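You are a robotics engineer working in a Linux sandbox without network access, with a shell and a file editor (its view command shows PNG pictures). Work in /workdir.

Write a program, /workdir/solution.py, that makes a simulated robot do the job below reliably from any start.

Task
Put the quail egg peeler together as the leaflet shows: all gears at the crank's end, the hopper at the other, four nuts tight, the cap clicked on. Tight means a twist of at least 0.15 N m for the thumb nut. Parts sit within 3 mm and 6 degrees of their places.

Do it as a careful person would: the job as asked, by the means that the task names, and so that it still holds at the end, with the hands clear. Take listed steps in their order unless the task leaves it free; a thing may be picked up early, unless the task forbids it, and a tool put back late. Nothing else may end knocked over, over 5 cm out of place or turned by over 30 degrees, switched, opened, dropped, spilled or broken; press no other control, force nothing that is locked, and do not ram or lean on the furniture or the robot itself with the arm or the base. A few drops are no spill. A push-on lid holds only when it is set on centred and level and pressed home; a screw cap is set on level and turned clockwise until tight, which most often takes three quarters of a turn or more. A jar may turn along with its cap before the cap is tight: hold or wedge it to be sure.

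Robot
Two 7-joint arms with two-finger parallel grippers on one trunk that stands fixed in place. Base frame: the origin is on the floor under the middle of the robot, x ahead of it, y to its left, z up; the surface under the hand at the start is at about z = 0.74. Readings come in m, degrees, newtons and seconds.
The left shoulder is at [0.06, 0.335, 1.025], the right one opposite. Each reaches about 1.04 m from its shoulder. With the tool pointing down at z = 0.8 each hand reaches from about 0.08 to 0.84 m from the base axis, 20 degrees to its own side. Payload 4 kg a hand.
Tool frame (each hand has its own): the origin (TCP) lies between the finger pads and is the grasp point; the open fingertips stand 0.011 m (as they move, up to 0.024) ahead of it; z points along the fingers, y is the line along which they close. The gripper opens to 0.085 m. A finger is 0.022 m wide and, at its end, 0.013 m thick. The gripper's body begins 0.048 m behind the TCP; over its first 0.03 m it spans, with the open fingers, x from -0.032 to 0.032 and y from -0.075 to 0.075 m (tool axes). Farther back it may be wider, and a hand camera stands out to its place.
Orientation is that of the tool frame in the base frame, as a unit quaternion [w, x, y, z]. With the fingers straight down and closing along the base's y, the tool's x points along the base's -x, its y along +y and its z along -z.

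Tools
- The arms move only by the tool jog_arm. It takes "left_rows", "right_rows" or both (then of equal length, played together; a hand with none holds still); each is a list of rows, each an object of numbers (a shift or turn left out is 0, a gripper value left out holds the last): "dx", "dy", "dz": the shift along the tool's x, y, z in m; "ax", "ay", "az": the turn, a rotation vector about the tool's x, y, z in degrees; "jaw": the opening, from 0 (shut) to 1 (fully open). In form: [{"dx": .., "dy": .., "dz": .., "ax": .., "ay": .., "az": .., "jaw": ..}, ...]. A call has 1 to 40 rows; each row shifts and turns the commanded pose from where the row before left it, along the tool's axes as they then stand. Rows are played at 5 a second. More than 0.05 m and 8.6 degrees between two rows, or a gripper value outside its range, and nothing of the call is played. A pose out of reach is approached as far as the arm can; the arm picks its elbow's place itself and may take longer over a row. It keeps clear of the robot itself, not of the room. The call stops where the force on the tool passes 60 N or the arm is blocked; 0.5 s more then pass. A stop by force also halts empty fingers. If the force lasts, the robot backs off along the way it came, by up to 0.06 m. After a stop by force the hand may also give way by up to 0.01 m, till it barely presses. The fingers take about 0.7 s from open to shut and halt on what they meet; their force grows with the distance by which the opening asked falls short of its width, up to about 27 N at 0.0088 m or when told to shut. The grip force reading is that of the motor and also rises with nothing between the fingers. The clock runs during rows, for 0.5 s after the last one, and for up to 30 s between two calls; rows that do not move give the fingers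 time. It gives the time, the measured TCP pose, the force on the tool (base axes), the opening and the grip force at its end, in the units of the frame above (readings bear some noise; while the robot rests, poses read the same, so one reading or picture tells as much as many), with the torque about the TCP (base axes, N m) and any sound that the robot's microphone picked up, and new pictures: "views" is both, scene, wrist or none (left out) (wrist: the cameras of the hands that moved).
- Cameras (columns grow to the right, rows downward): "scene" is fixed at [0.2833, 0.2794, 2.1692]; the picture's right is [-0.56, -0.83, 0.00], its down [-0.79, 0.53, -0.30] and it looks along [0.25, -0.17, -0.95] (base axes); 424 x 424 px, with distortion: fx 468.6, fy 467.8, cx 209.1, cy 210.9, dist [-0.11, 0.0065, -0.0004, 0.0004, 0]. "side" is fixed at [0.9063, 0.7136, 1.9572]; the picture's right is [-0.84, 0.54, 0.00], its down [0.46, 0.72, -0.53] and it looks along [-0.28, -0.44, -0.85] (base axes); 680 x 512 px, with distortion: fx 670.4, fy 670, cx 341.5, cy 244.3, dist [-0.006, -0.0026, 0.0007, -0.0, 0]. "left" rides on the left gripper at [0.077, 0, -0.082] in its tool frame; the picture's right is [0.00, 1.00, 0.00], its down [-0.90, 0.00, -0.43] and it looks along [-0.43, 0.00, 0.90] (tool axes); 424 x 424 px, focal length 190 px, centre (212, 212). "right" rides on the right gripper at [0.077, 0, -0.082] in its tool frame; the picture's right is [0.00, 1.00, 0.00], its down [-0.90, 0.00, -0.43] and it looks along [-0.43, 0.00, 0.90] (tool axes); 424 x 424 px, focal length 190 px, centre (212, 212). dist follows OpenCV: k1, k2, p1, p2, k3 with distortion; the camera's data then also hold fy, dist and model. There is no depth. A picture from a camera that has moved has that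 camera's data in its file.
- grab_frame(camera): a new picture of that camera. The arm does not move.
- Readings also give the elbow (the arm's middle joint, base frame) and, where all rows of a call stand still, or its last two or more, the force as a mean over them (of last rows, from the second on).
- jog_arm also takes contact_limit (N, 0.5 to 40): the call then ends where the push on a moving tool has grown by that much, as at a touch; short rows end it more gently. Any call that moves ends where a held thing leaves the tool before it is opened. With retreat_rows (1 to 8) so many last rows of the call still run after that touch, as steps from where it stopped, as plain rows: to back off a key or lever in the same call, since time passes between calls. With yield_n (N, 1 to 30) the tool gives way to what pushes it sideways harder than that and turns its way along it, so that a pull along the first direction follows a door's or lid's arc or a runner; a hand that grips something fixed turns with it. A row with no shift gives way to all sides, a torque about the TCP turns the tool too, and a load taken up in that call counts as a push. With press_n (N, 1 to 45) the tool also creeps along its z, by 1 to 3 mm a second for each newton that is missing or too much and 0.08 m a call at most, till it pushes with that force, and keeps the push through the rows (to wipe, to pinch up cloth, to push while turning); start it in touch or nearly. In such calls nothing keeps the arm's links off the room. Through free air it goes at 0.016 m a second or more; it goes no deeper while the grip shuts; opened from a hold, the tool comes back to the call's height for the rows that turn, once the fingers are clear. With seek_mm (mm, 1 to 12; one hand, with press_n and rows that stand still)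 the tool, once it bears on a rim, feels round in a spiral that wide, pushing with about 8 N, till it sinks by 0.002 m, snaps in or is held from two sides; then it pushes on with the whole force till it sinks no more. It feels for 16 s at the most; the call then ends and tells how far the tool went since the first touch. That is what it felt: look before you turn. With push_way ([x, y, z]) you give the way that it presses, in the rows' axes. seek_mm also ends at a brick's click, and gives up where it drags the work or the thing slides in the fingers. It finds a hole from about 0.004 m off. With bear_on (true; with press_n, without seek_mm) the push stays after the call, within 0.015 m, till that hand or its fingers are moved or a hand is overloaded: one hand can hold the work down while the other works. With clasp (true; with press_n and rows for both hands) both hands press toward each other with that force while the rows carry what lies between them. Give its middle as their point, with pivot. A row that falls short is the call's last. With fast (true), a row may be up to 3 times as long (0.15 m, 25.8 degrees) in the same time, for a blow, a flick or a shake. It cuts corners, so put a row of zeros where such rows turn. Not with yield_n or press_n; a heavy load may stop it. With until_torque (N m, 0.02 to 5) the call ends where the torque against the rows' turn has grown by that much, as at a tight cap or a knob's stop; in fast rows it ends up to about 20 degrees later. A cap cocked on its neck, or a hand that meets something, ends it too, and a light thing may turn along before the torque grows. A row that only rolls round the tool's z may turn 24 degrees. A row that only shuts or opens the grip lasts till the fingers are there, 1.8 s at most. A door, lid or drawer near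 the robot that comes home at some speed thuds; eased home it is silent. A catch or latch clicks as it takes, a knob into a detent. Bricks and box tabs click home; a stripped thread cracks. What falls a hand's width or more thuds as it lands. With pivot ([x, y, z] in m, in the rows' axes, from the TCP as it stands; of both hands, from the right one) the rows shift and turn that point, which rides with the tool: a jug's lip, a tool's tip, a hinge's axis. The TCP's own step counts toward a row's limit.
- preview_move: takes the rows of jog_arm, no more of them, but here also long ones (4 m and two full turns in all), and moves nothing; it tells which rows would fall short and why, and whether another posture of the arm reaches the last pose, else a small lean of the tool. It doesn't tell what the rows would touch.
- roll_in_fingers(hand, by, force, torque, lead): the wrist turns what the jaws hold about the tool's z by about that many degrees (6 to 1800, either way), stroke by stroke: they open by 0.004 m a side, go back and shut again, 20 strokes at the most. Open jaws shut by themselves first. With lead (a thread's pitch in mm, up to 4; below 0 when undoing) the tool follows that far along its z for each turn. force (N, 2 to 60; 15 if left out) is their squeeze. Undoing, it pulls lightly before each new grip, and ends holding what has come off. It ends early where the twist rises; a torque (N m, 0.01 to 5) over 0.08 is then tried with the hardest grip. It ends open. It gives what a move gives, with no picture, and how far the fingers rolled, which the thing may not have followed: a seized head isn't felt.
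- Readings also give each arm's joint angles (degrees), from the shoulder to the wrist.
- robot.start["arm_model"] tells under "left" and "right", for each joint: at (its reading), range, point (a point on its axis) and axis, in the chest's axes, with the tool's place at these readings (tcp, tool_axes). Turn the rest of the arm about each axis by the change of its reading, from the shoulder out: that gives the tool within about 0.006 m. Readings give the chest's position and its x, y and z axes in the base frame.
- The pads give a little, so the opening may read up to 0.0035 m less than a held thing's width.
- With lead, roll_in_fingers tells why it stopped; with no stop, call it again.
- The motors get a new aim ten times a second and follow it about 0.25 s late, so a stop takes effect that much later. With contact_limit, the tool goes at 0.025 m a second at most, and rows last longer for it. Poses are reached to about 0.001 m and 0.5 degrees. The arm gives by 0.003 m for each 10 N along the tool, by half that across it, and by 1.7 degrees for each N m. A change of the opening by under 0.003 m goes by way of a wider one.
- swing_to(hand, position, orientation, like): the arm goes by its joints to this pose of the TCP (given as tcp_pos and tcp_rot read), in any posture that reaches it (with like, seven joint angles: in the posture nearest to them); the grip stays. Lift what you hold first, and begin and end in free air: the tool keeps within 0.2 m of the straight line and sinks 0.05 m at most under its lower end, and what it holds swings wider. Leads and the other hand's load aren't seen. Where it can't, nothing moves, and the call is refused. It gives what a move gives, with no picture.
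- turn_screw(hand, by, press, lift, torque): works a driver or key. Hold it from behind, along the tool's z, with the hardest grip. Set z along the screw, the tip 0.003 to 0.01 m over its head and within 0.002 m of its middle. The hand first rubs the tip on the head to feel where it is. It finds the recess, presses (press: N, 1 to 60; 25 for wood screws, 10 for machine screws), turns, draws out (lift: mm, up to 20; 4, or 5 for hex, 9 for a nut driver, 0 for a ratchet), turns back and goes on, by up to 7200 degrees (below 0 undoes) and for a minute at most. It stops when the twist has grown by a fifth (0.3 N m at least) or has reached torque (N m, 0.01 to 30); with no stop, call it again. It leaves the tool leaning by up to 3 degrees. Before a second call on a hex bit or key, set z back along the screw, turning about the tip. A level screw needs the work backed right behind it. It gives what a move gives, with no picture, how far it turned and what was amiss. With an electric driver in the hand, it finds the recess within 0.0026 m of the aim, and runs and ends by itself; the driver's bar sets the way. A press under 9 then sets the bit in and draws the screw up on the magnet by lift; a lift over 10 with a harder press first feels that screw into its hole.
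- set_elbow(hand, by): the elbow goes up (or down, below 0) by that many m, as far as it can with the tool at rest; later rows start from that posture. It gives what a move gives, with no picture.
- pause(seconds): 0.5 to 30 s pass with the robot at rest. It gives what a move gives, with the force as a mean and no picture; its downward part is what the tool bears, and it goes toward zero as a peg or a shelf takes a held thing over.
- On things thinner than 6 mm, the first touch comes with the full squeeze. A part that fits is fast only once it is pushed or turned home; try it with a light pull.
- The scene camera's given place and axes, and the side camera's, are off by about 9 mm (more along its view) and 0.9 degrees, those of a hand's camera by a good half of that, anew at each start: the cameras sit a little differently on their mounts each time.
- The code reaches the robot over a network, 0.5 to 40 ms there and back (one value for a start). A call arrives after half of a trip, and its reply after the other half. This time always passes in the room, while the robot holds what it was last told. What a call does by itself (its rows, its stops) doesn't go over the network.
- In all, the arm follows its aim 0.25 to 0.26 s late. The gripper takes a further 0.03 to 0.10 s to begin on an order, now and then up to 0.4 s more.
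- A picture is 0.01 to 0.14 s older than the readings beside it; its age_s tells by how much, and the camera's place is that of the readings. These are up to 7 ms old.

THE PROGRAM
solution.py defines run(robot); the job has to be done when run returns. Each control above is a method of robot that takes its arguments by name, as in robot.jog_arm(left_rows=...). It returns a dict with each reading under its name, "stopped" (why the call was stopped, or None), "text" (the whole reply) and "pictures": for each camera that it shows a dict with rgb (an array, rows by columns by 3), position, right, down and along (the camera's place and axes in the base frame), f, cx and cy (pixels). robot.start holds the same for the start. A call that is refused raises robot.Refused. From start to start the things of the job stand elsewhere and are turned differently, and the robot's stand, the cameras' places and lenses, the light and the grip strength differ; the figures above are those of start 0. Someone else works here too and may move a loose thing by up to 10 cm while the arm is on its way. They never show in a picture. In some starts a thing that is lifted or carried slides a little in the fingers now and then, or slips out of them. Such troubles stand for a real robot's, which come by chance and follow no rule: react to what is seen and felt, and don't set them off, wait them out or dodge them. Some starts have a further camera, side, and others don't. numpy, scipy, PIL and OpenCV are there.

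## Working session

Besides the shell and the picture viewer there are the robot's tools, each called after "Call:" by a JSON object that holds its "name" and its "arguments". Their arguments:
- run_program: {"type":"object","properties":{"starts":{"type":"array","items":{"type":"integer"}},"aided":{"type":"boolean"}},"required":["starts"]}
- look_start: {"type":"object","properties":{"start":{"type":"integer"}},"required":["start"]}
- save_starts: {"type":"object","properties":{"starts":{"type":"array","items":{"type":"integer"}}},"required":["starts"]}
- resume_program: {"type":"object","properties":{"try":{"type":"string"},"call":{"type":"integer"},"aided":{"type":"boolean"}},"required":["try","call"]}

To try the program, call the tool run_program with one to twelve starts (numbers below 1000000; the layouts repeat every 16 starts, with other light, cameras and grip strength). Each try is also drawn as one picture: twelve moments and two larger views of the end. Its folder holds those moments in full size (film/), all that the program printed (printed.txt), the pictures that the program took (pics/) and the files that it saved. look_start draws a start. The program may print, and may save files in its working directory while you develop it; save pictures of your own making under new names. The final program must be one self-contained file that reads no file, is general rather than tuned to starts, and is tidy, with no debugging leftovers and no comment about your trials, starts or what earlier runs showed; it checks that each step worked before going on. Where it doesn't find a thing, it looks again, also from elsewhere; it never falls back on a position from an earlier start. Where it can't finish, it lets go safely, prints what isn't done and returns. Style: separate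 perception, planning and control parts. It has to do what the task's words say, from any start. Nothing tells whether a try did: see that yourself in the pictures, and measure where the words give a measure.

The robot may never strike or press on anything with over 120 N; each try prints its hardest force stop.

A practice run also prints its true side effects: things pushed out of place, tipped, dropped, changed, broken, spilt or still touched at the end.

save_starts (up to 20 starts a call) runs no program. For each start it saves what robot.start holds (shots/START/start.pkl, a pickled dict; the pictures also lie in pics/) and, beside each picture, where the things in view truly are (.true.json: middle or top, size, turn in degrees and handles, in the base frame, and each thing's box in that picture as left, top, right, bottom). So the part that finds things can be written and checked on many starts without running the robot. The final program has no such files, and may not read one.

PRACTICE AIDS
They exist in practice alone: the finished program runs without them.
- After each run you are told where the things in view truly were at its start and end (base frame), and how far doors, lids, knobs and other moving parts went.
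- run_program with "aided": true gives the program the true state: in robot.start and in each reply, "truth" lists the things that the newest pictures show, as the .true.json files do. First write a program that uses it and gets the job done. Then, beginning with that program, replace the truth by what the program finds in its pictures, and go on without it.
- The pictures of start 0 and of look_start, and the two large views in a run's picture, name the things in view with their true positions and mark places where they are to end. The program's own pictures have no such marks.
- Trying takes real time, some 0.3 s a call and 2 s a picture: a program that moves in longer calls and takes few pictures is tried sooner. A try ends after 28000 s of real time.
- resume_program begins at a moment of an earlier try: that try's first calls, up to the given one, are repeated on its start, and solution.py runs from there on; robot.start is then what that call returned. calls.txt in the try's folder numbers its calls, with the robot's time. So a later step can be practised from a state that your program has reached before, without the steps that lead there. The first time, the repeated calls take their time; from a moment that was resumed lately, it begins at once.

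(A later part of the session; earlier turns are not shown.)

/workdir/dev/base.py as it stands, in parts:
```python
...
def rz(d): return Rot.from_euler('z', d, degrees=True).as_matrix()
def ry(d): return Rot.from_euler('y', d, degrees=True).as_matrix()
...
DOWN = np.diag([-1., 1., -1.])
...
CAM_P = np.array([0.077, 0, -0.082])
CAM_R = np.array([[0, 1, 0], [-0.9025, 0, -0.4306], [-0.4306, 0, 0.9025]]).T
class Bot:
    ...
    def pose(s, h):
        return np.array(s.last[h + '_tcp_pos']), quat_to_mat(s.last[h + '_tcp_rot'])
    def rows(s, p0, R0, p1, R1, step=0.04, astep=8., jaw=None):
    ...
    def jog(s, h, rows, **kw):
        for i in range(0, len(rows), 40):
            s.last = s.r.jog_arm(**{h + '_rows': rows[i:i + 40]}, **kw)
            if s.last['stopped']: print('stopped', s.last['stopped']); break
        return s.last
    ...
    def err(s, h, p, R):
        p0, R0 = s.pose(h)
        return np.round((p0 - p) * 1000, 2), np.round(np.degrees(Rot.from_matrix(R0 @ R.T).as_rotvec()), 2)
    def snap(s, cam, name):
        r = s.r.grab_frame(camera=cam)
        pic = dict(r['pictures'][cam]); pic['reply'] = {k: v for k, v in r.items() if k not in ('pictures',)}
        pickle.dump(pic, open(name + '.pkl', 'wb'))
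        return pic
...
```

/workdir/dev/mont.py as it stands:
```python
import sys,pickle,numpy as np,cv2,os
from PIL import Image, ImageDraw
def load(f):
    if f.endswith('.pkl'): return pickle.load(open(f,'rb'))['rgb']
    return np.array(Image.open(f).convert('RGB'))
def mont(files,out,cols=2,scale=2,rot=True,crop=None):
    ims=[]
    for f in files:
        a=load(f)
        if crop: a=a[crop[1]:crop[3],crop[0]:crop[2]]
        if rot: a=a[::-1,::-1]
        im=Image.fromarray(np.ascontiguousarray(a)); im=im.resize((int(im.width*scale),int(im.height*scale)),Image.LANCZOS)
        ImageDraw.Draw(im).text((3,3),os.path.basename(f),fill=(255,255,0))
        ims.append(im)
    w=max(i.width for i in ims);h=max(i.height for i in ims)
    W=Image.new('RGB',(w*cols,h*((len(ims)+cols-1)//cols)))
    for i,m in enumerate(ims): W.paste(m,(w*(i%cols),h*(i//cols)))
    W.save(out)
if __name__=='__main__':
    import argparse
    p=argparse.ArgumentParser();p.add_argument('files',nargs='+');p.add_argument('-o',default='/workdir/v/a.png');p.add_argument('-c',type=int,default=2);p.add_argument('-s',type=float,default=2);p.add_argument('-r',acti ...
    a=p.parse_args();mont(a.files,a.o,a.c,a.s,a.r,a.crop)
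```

View /workdir/v/a.png

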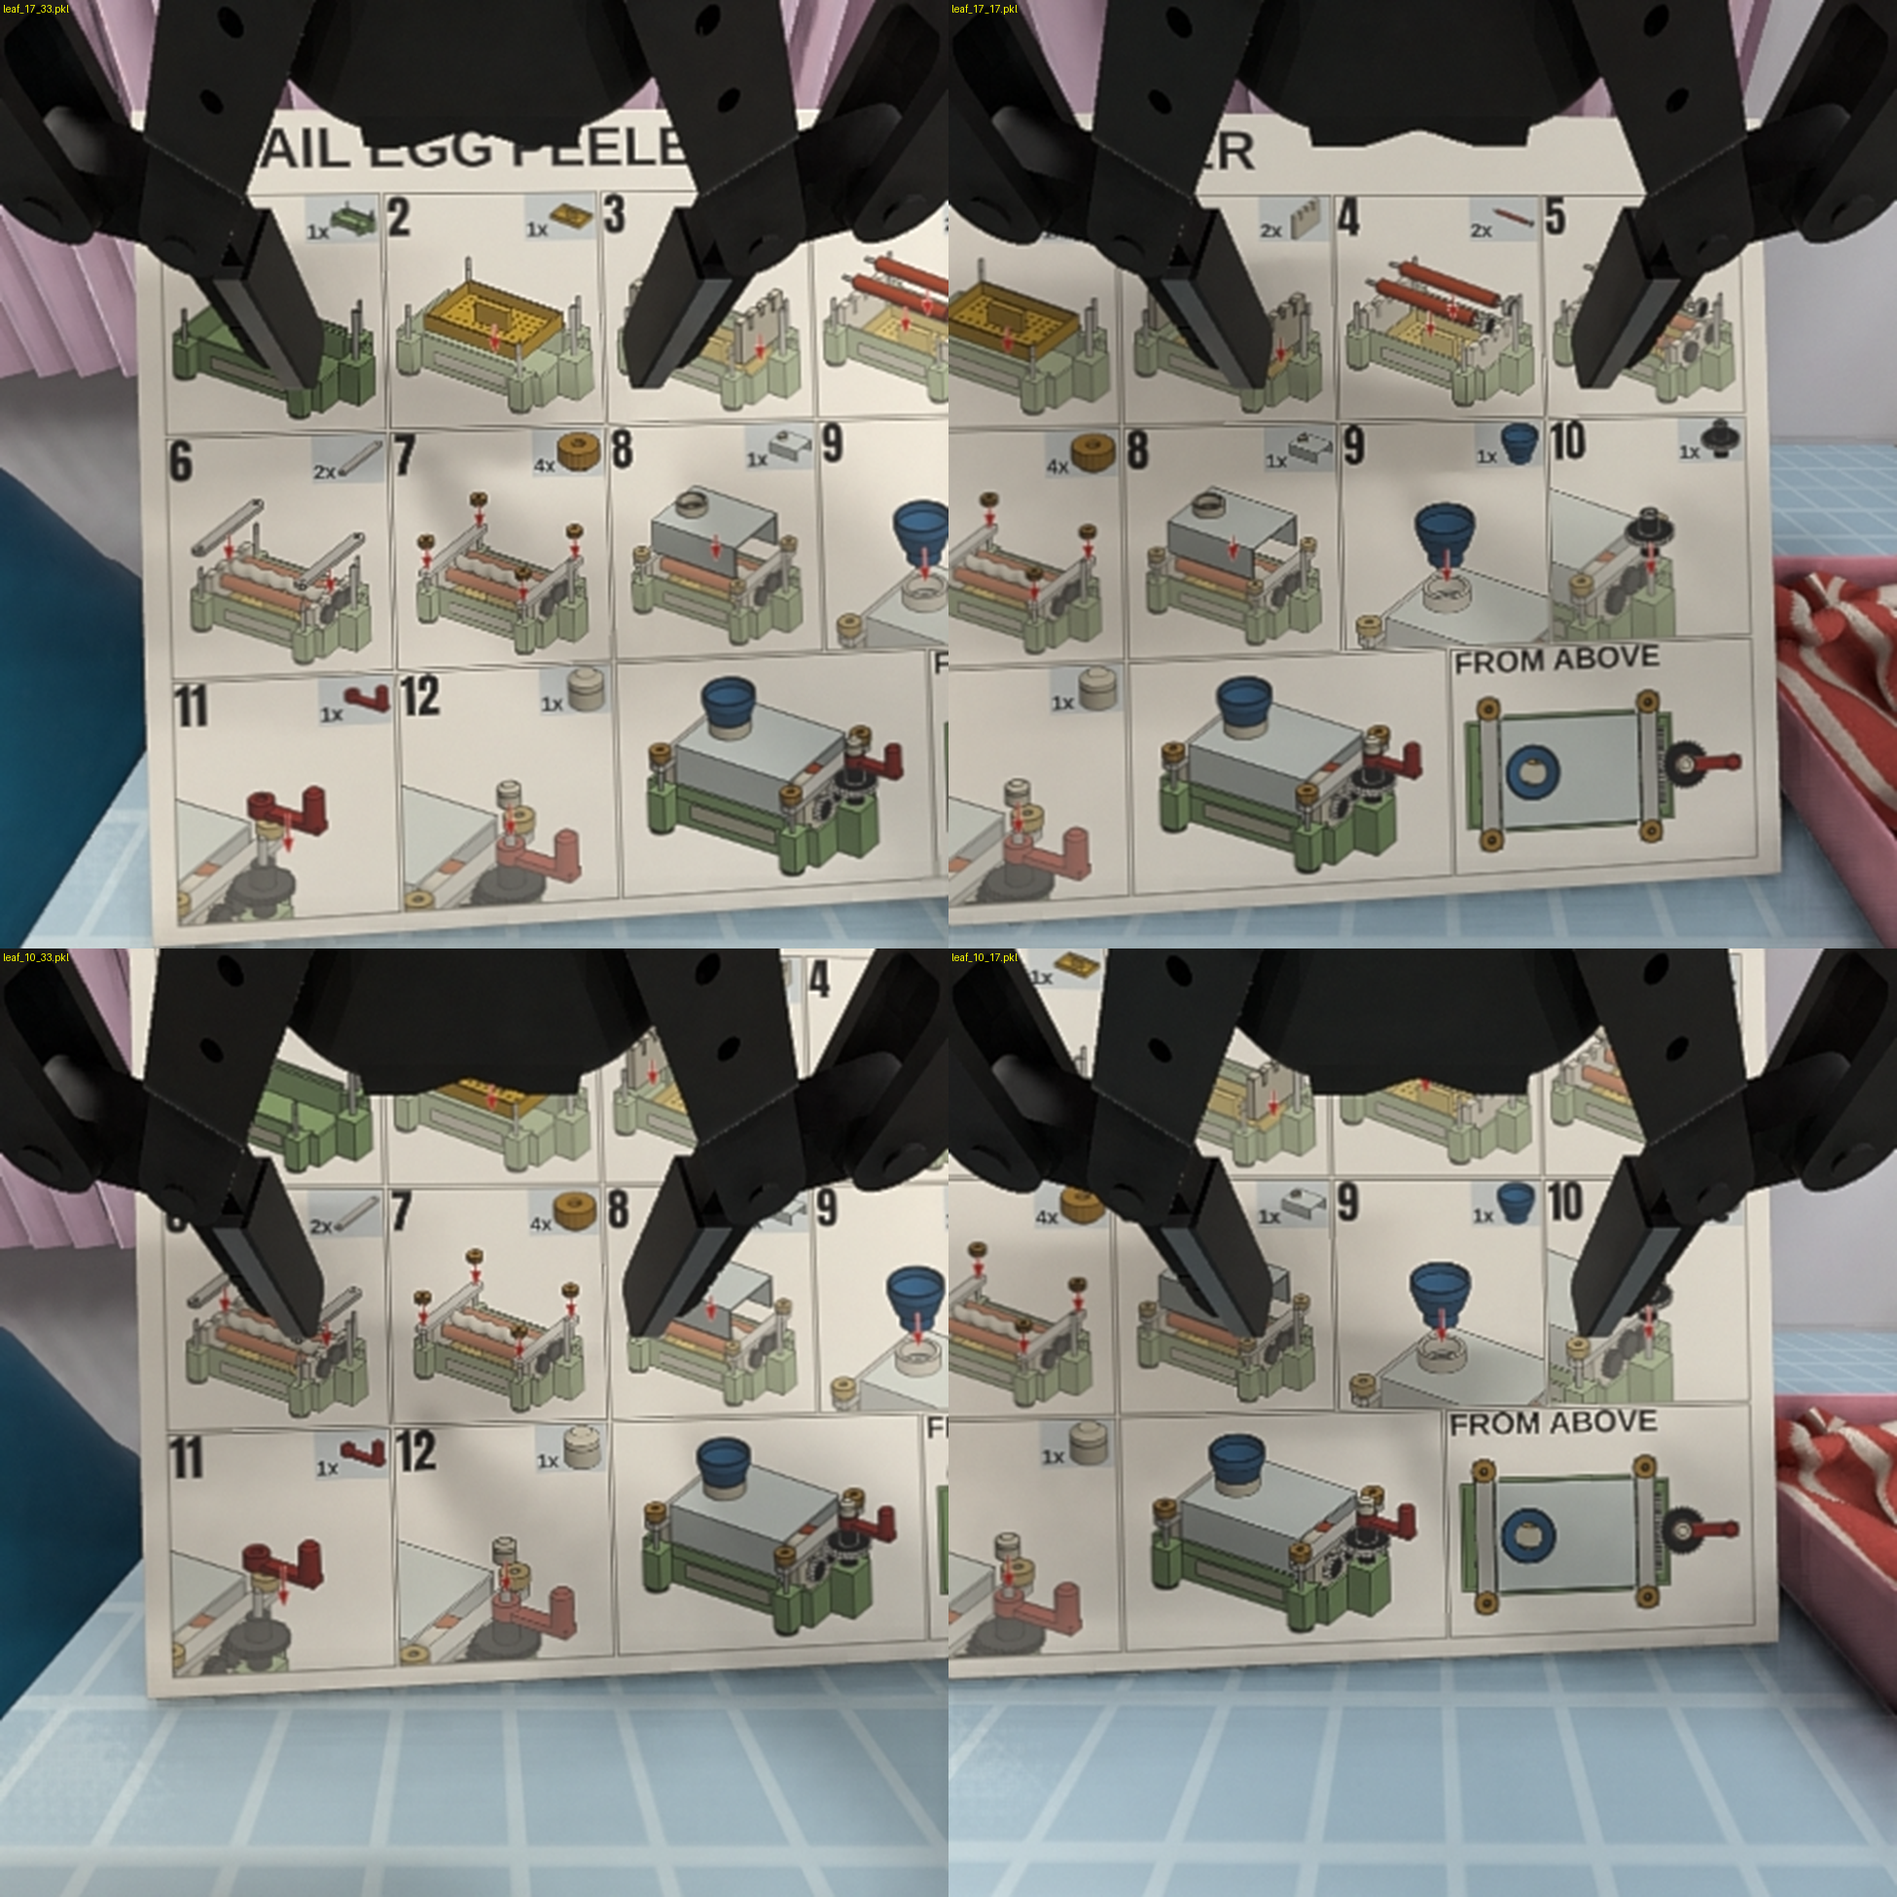

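```bash
cd /workdir && cat >> dev/base.py <<'EOF'
    def yaw(s, h):
        R = s.pose(h)[1]
        y = math.degrees(math.atan2(-R[0, 1], R[1, 1]))
        j7 = s.last[h + '_joint angles'][6]
        return y + 360 * round((141 - j7 - y) / 360)
    def go(s, h, p, yaw, pitch=0., step=0.04, jaw=None, settle=True):
        p = np.array(p, float)
        y0 = s.yaw(h); p0, R0 = s.pose(h)
        n = max(1, math.ceil(abs(yaw - y0) / 120)); rows = []
        pa, Ra = p0, R0
        for i in range(1, n + 1):
            pb = p0 + (p - p0) * i / n; Rb = rz(y0 + (yaw - y0) * i / n) @ ry(-pitch) @ DOWN
            rows += s.rows(pa, Ra, pb, Rb, step, 8., jaw); pa, Ra = pb, Rb
        s.jog(h, rows + [dict(dx=0.)] * 2)
        e = s.err(h, p, Rb)
        if np.abs(e[0]).max() > 3: print('miss', h, p.round(3), yaw, pitch, e, s.last[h + '_joint angles'])
    def look(s, h, t, dist, yaw, pitch=0., name=None, jaw=None):
        R = rz(yaw) @ ry(-pitch) @ DOWN
        c = np.array(t) - R @ CAM_R[:, 2] * dist
        s.go(h, c - R @ CAM_P, yaw, pitch, jaw=jaw)
        s.n += 1
        return s.snap(h, f'{name}_{s.n:03d}')
EOF
cat > dev/e2.py <<'EOF'
def run(robot):
    b = Bot(robot)
    b.go('right', [0.35, -0.5, 1.0], 0)
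    H = np.array([0.623, 0.045, 0.79])
    for yaw in (0, 68, 113, 158, 203, 248, 293):
        b.look('left', H, 0.23, yaw, 0, 'hous')
    for yaw in (248, 158, 68, -22):
        b.look('left', H, 0.23, yaw, -25, 'hous')
    b.go('left', [0.6, 0.3, 0.95], 0)
    for name, t, d in (('gear', [0.62, 0.24, 0.77], 0.17), ('crank', [0.462, 0.405, 0.76], 0.17), ('basket', [0.583, 0.376, 0.76], 0.18), ('hood', [0.725, 0.376, 0.80], 0.17), ('hopper', [0.74, 0.245, 0.78], 0.17)):
        ys = (0, 90, 180, 270) if b.yaw('left') < 100 else (270, 180, 90, 0)
        for yaw in ys:
            b.look('left', t, d, yaw, 0, name)
    b.go('left', [0.35, 0.5, 1.0], 0)
    b.go('right', [0.5, -0.25, 0.95], 0)
    for name, t, d in (('nut', [0.48, -0.26, 0.755], 0.16), ('bar', [0.564, -0.256, 0.76], 0.16), ('roll', [0.678, -0.256, 0.77], 0.18), ('plate', [0.778, -0.25, 0.80], 0.17)):
        ys = (0, 90, 180, 270) if b.yaw('right') < 100 else (270, 180, 90, 0)
        for yaw in ys:
            b.look('right', t, d, yaw, 0, name)
EOF
cat dev/base.py dev/e2.py > solution.py
```

```text
(no output)
```

Call:
{"name": "run_program", "arguments": {"starts": [0], "aided": true}}

```text
start 0: the program ran to its end; ended at 124 s after 98 calls; force stops 0; side effects: none; picture: runs/004_start0/film.png
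truly, at the start (base frame, m): peeler housing middle [0.623, 0.045, 0.806], turned -112.0 degrees; shell basket middle [0.583, 0.376, 0.765], turned -90.0 degrees; bearing plate middle [0.778, -0.189, 0.781], turned -89.0 degrees; clamp bar middle [0.542, -0.256, 0.76], turned -89.0 degrees; bearing plate middle [0.781, -0.313, 0.781], turned -89.0 degrees; clamp bar middle [0.586, -0.255, 0.76], turned -89.0 degrees; rubber roller middle [0.632, -0.257, 0.766], turned -89.0 degrees; rubber roller middle [0.678, -0.256, 0.766], turned -89.0 degrees; feed worm middle [0.724, -0.255, 0.766], turned -89.0 degrees; peeler hood middle [0.725, 0.376, 0.782], turned -90.0 degrees; egg hopper middle [0.74, 0.245, 0.771], turned -90.0 degrees; crown gear middle [0.64, 0.245, 0.772], turned -90.0 degrees; crank middle [0.462, 0.405, 0.767], turned -45.0 degrees; thumb nut middle [0.454, -0.09, 0.747], turned 12.0 degrees; thumb nut middle [0.474, -0.246, 0.755], turned -160.0 degrees; thumb nut middle [0.495, -0.287, 0.755], turned -89.0 degrees
truly, at the end (base frame, m): peeler housing middle [0.623, 0.045, 0.806], turned -112.0 degrees; shell basket middle [0.583, 0.376, 0.765], turned -90.0 degrees; bearing plate middle [0.778, -0.189, 0.781], turned -89.0 degrees; clamp bar middle [0.542, -0.256, 0.76], turned -89.0 degrees; bearing plate middle [0.781, -0.313, 0.781], turned -89.0 degrees; clamp bar middle [0.586, -0.255, 0.76], turned -89.0 degrees; rubber roller middle [0.632, -0.257, 0.766], turned -89.0 degrees; rubber roller middle [0.678, -0.256, 0.766], turned -89.0 degrees; feed worm middle [0.724, -0.255, 0.766], turned -89.0 degrees; peeler hood middle [0.725, 0.376, 0.782], turned -90.0 degrees; egg hopper middle [0.74, 0.245, 0.771], turned -90.0 degrees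; crown gear middle [0.64, 0.245, 0.772], turned -90.0 degrees; crank middle [0.462, 0.405, 0.767], turned -45.0 degrees; thumb nut middle [0.454, -0.09, 0.747], turned 12.0 degrees; thumb nut middle [0.474, -0.246, 0.755], turned -160.0 degrees; thumb nut middle [0.495, -0.287, 0.755], turned -89.0 degrees
miss left [0.654 0.033 0.913] -22 -25 (array([-11.79,  27.5 ,   0.08]), array([-0.  ,  0.15, 57.94])) [14.5, 76.4, -49.1, 4.1, 26.2, 114.8, 119.5]
miss right [ 0.472 -0.26   0.817] 180 0 (array([9.4, 5.1, 0. ]), array([   0.13,    0.27, -105.69])) [-26.3, 97.0, -115.9, 106.7, 89.4, 116.6, 175.5]
miss right [ 0.48  -0.268  0.817] 270 0 (array([ 1.3, 13.2,  0. ]), array([ 1.2000e-01, -3.5000e-01,  1.6431e+02])) [-26.3, 97.0, -115.9, 106.7, 89.4, 116.6, 175.5]
miss right [ 0.564 -0.248  0.822] 90 0 (array([ 1.9, -3.4, -1.1]), array([  0.25,  -0.08, -30.67])) [-23.5, 93.6, -112.7, 89.2, 94.2, 112.4, 175.2]
miss right [ 0.556 -0.256  0.822] 180 0 (array([10.2,  4.6, -0.7]), array([   0.14,   -0.  , -120.77])) [-23.5, 93.5, -112.7, 89.2, 94.2, 112.4, 175.1]
miss right [ 0.564 -0.264  0.822] 270 0 (array([ 2.1, 12.7, -0.7]), array([-1.1000e-01, -1.1000e-01,  1.4923e+02])) [-23.5, 93.5, -112.7, 89.2, 94.2, 112.4, 175.1]
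miss right [ 0.782 -0.25   0.871] 0 0 (array([-7.5 , -0.3 , -1.83]), array([0.  , 0.  , 2.52])) [5.9, 78.9, -93.3, 3.2, 92.7, 101.2, 173.3]
miss right [ 0.778 -0.246  0.871] 90 0 (array([-5.6 , -3.1 , -1.23]), array([  0.44,  -0.44, -80.13])) [2.5, 80.4, -108.7, 12.5, 106.4, 102.8, 175.3]
miss right [ 0.778 -0.254  0.871] 270 0 (array([-7.8 ,  4.5 , -1.83]), array([ -0.56,  -0.93, 102.97])) [0.2, 80.2, -102.2, 17.1, 98.8, 101.9, 175.6]
```

```bash
cd /workdir/runs/004_start0; python3 ../../dev/mont.py hous_002.pkl hous_004.pkl hous_006.pkl hous_009.pkl -s 2.3
```

```text
(no output)
```

View /workdir/v/a.png

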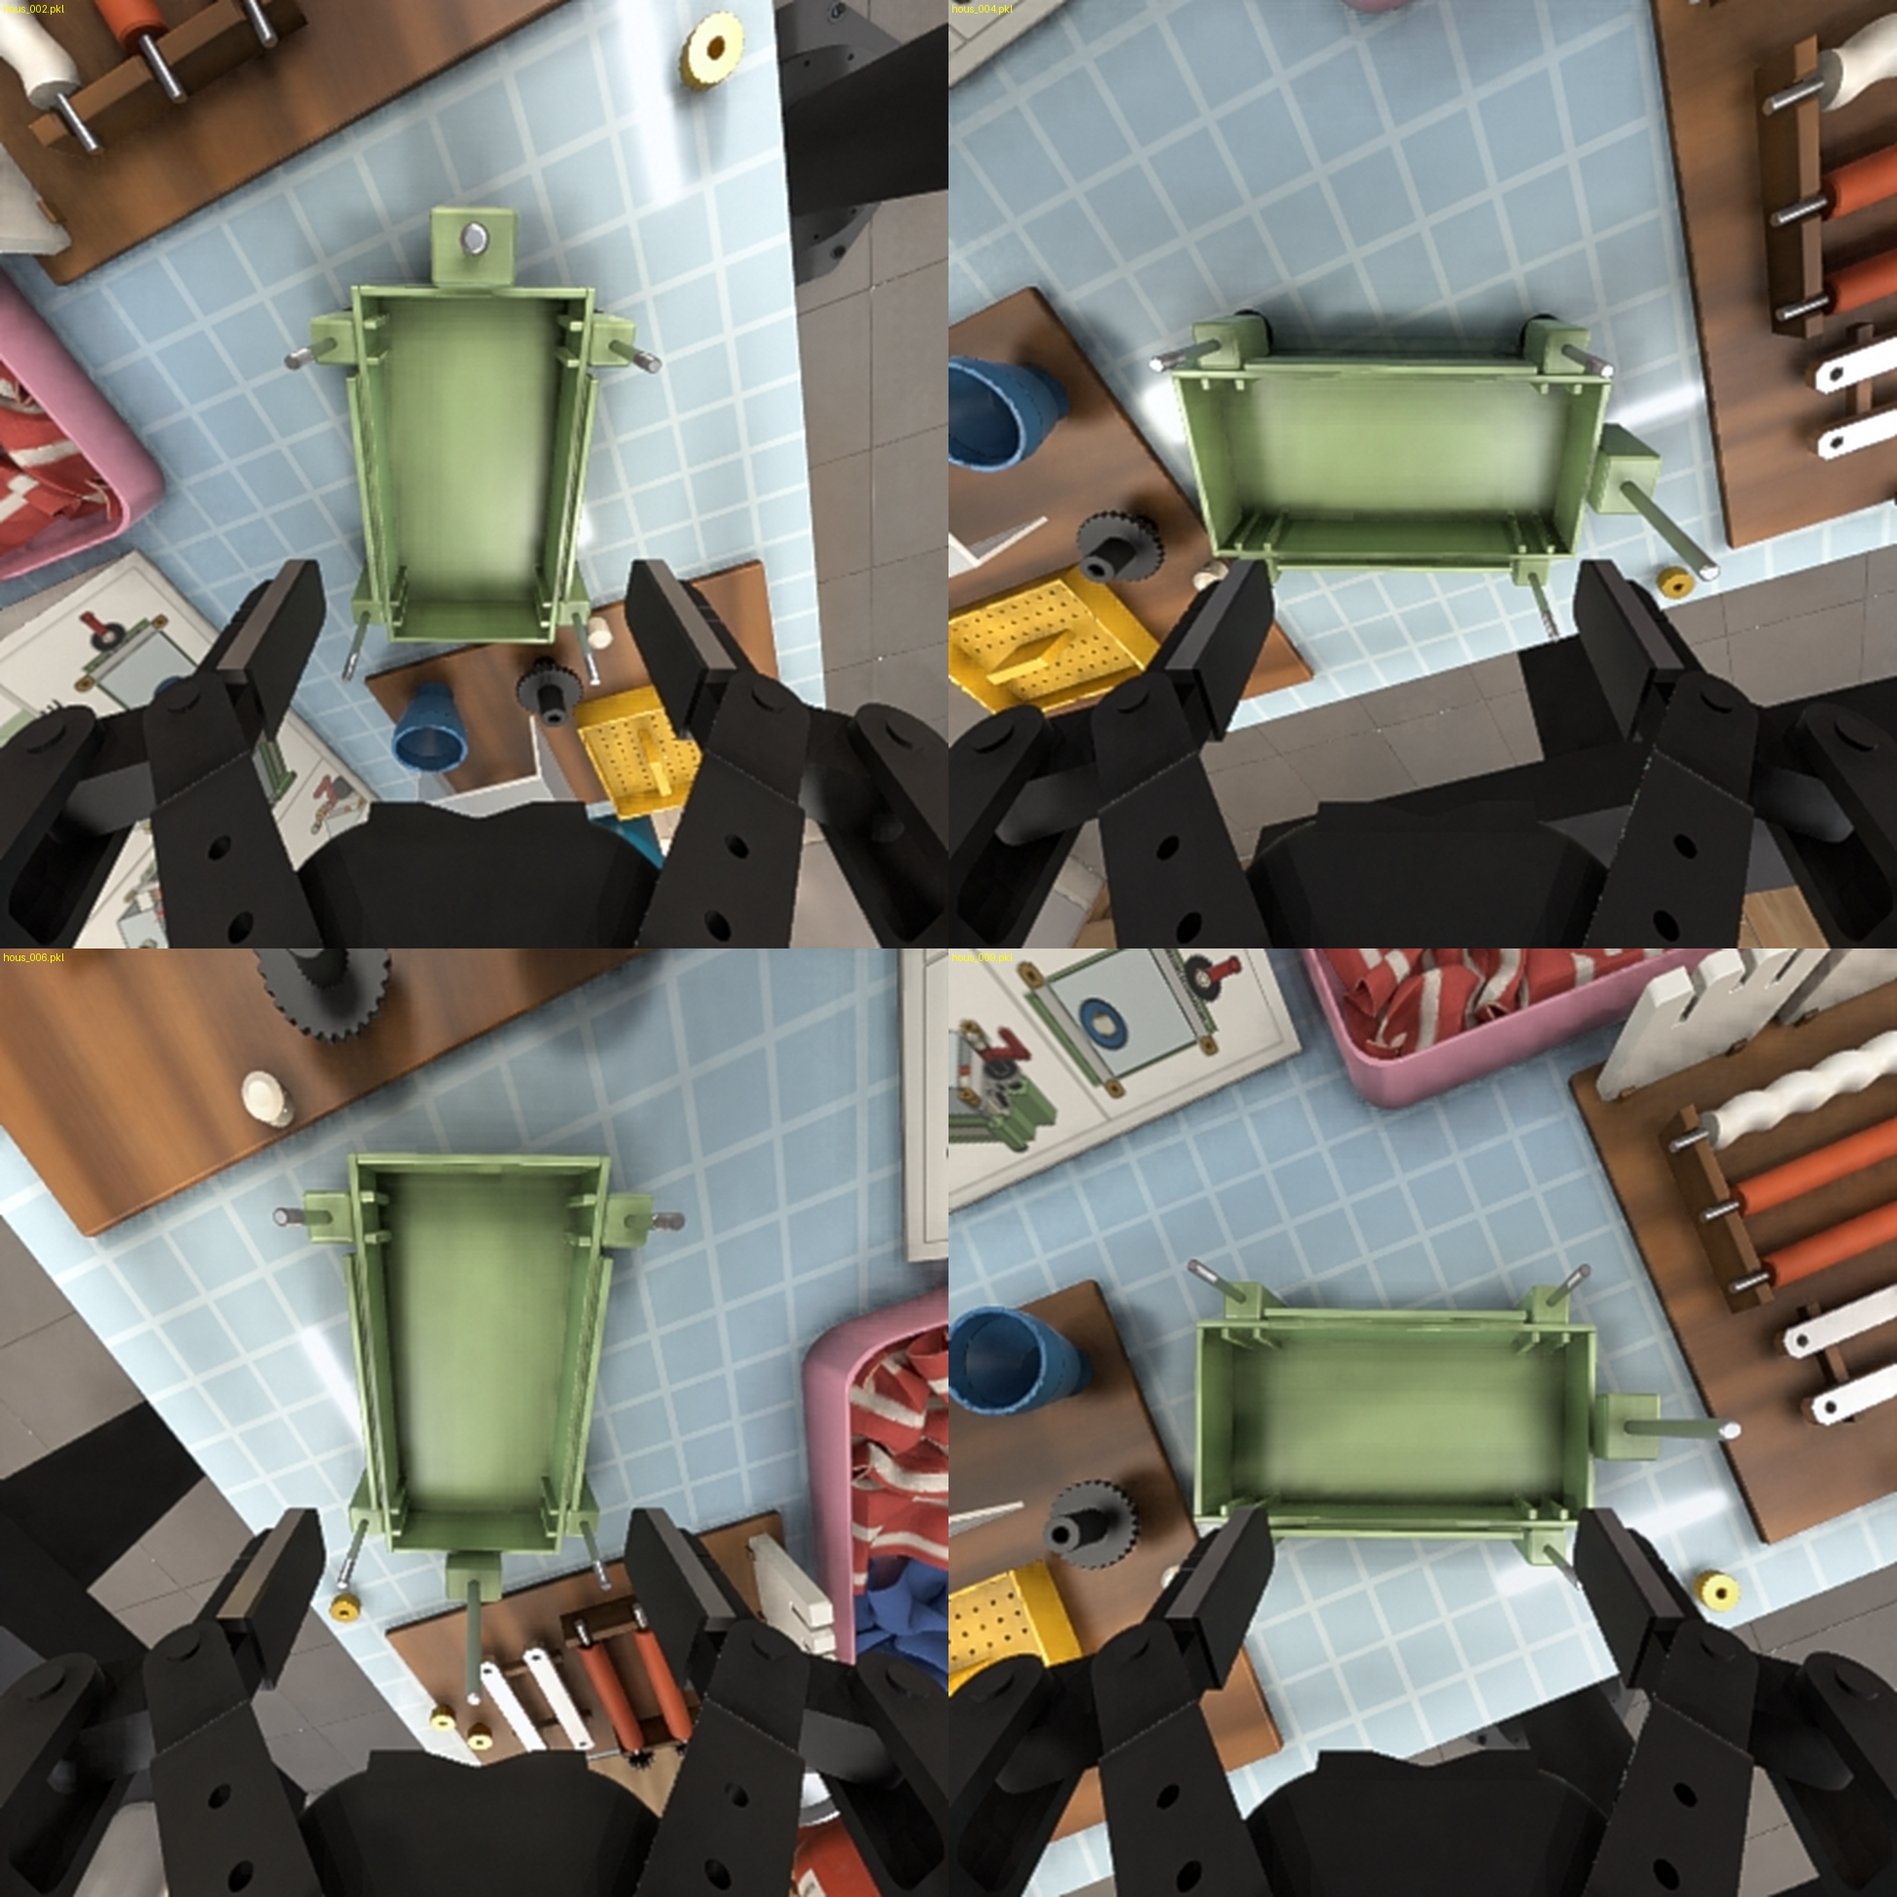

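```bash
cd /workdir/runs/004_start0; ls *.pkl | tr '\n' ' '; python3 ../../dev/mont.py gear_012.pkl gear_014.pkl crank_016.pkl crank_018.pkl basket_020.pkl basket_021.pkl hood_024.pkl hood_025.pkl hopper_028.pkl -c 3 -s 2.1 --crop 60 40 364 300
```

```text
bar_036.pkl bar_037.pkl bar_038.pkl bar_039.pkl basket_020.pkl basket_021.pkl basket_022.pkl basket_023.pkl crank_016.pkl crank_017.pkl crank_018.pkl crank_019.pkl gear_012.pkl gear_013.pkl gear_014.pkl gear_015.pkl hood_024.pkl hood_025.pkl hood_026.pkl hood_027.pkl hopper_028.pkl hopper_029.pkl hopper_030.pkl hopper_031.pkl hous_001.pkl hous_002.pkl hous_003.pkl hous_004.pkl hous_005.pkl hous_006.pkl hous_007.pkl hous_008.pkl hous_009.pkl hous_010.pkl hous_011.pkl nut_032.pkl nut_033.pkl nut_034.pkl nut_035.pkl plate_044.pkl plate_045.pkl plate_046.pkl plate_047.pkl roll_040.pkl roll_041.pkl roll_042.pkl roll_043.pkl 
```

View /workdir/v/a.png

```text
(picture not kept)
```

```bash
cd /workdir/runs/004_start0; python3 ../../dev/mont.py nut_032.pkl bar_036.pkl roll_040.pkl plate_044.pkl plate_046.pkl roll_042.pkl -c 2 -s 2.2 --crop 0 30 424 300 -o /workdir/v/b.png
```

```text
(no output)
```

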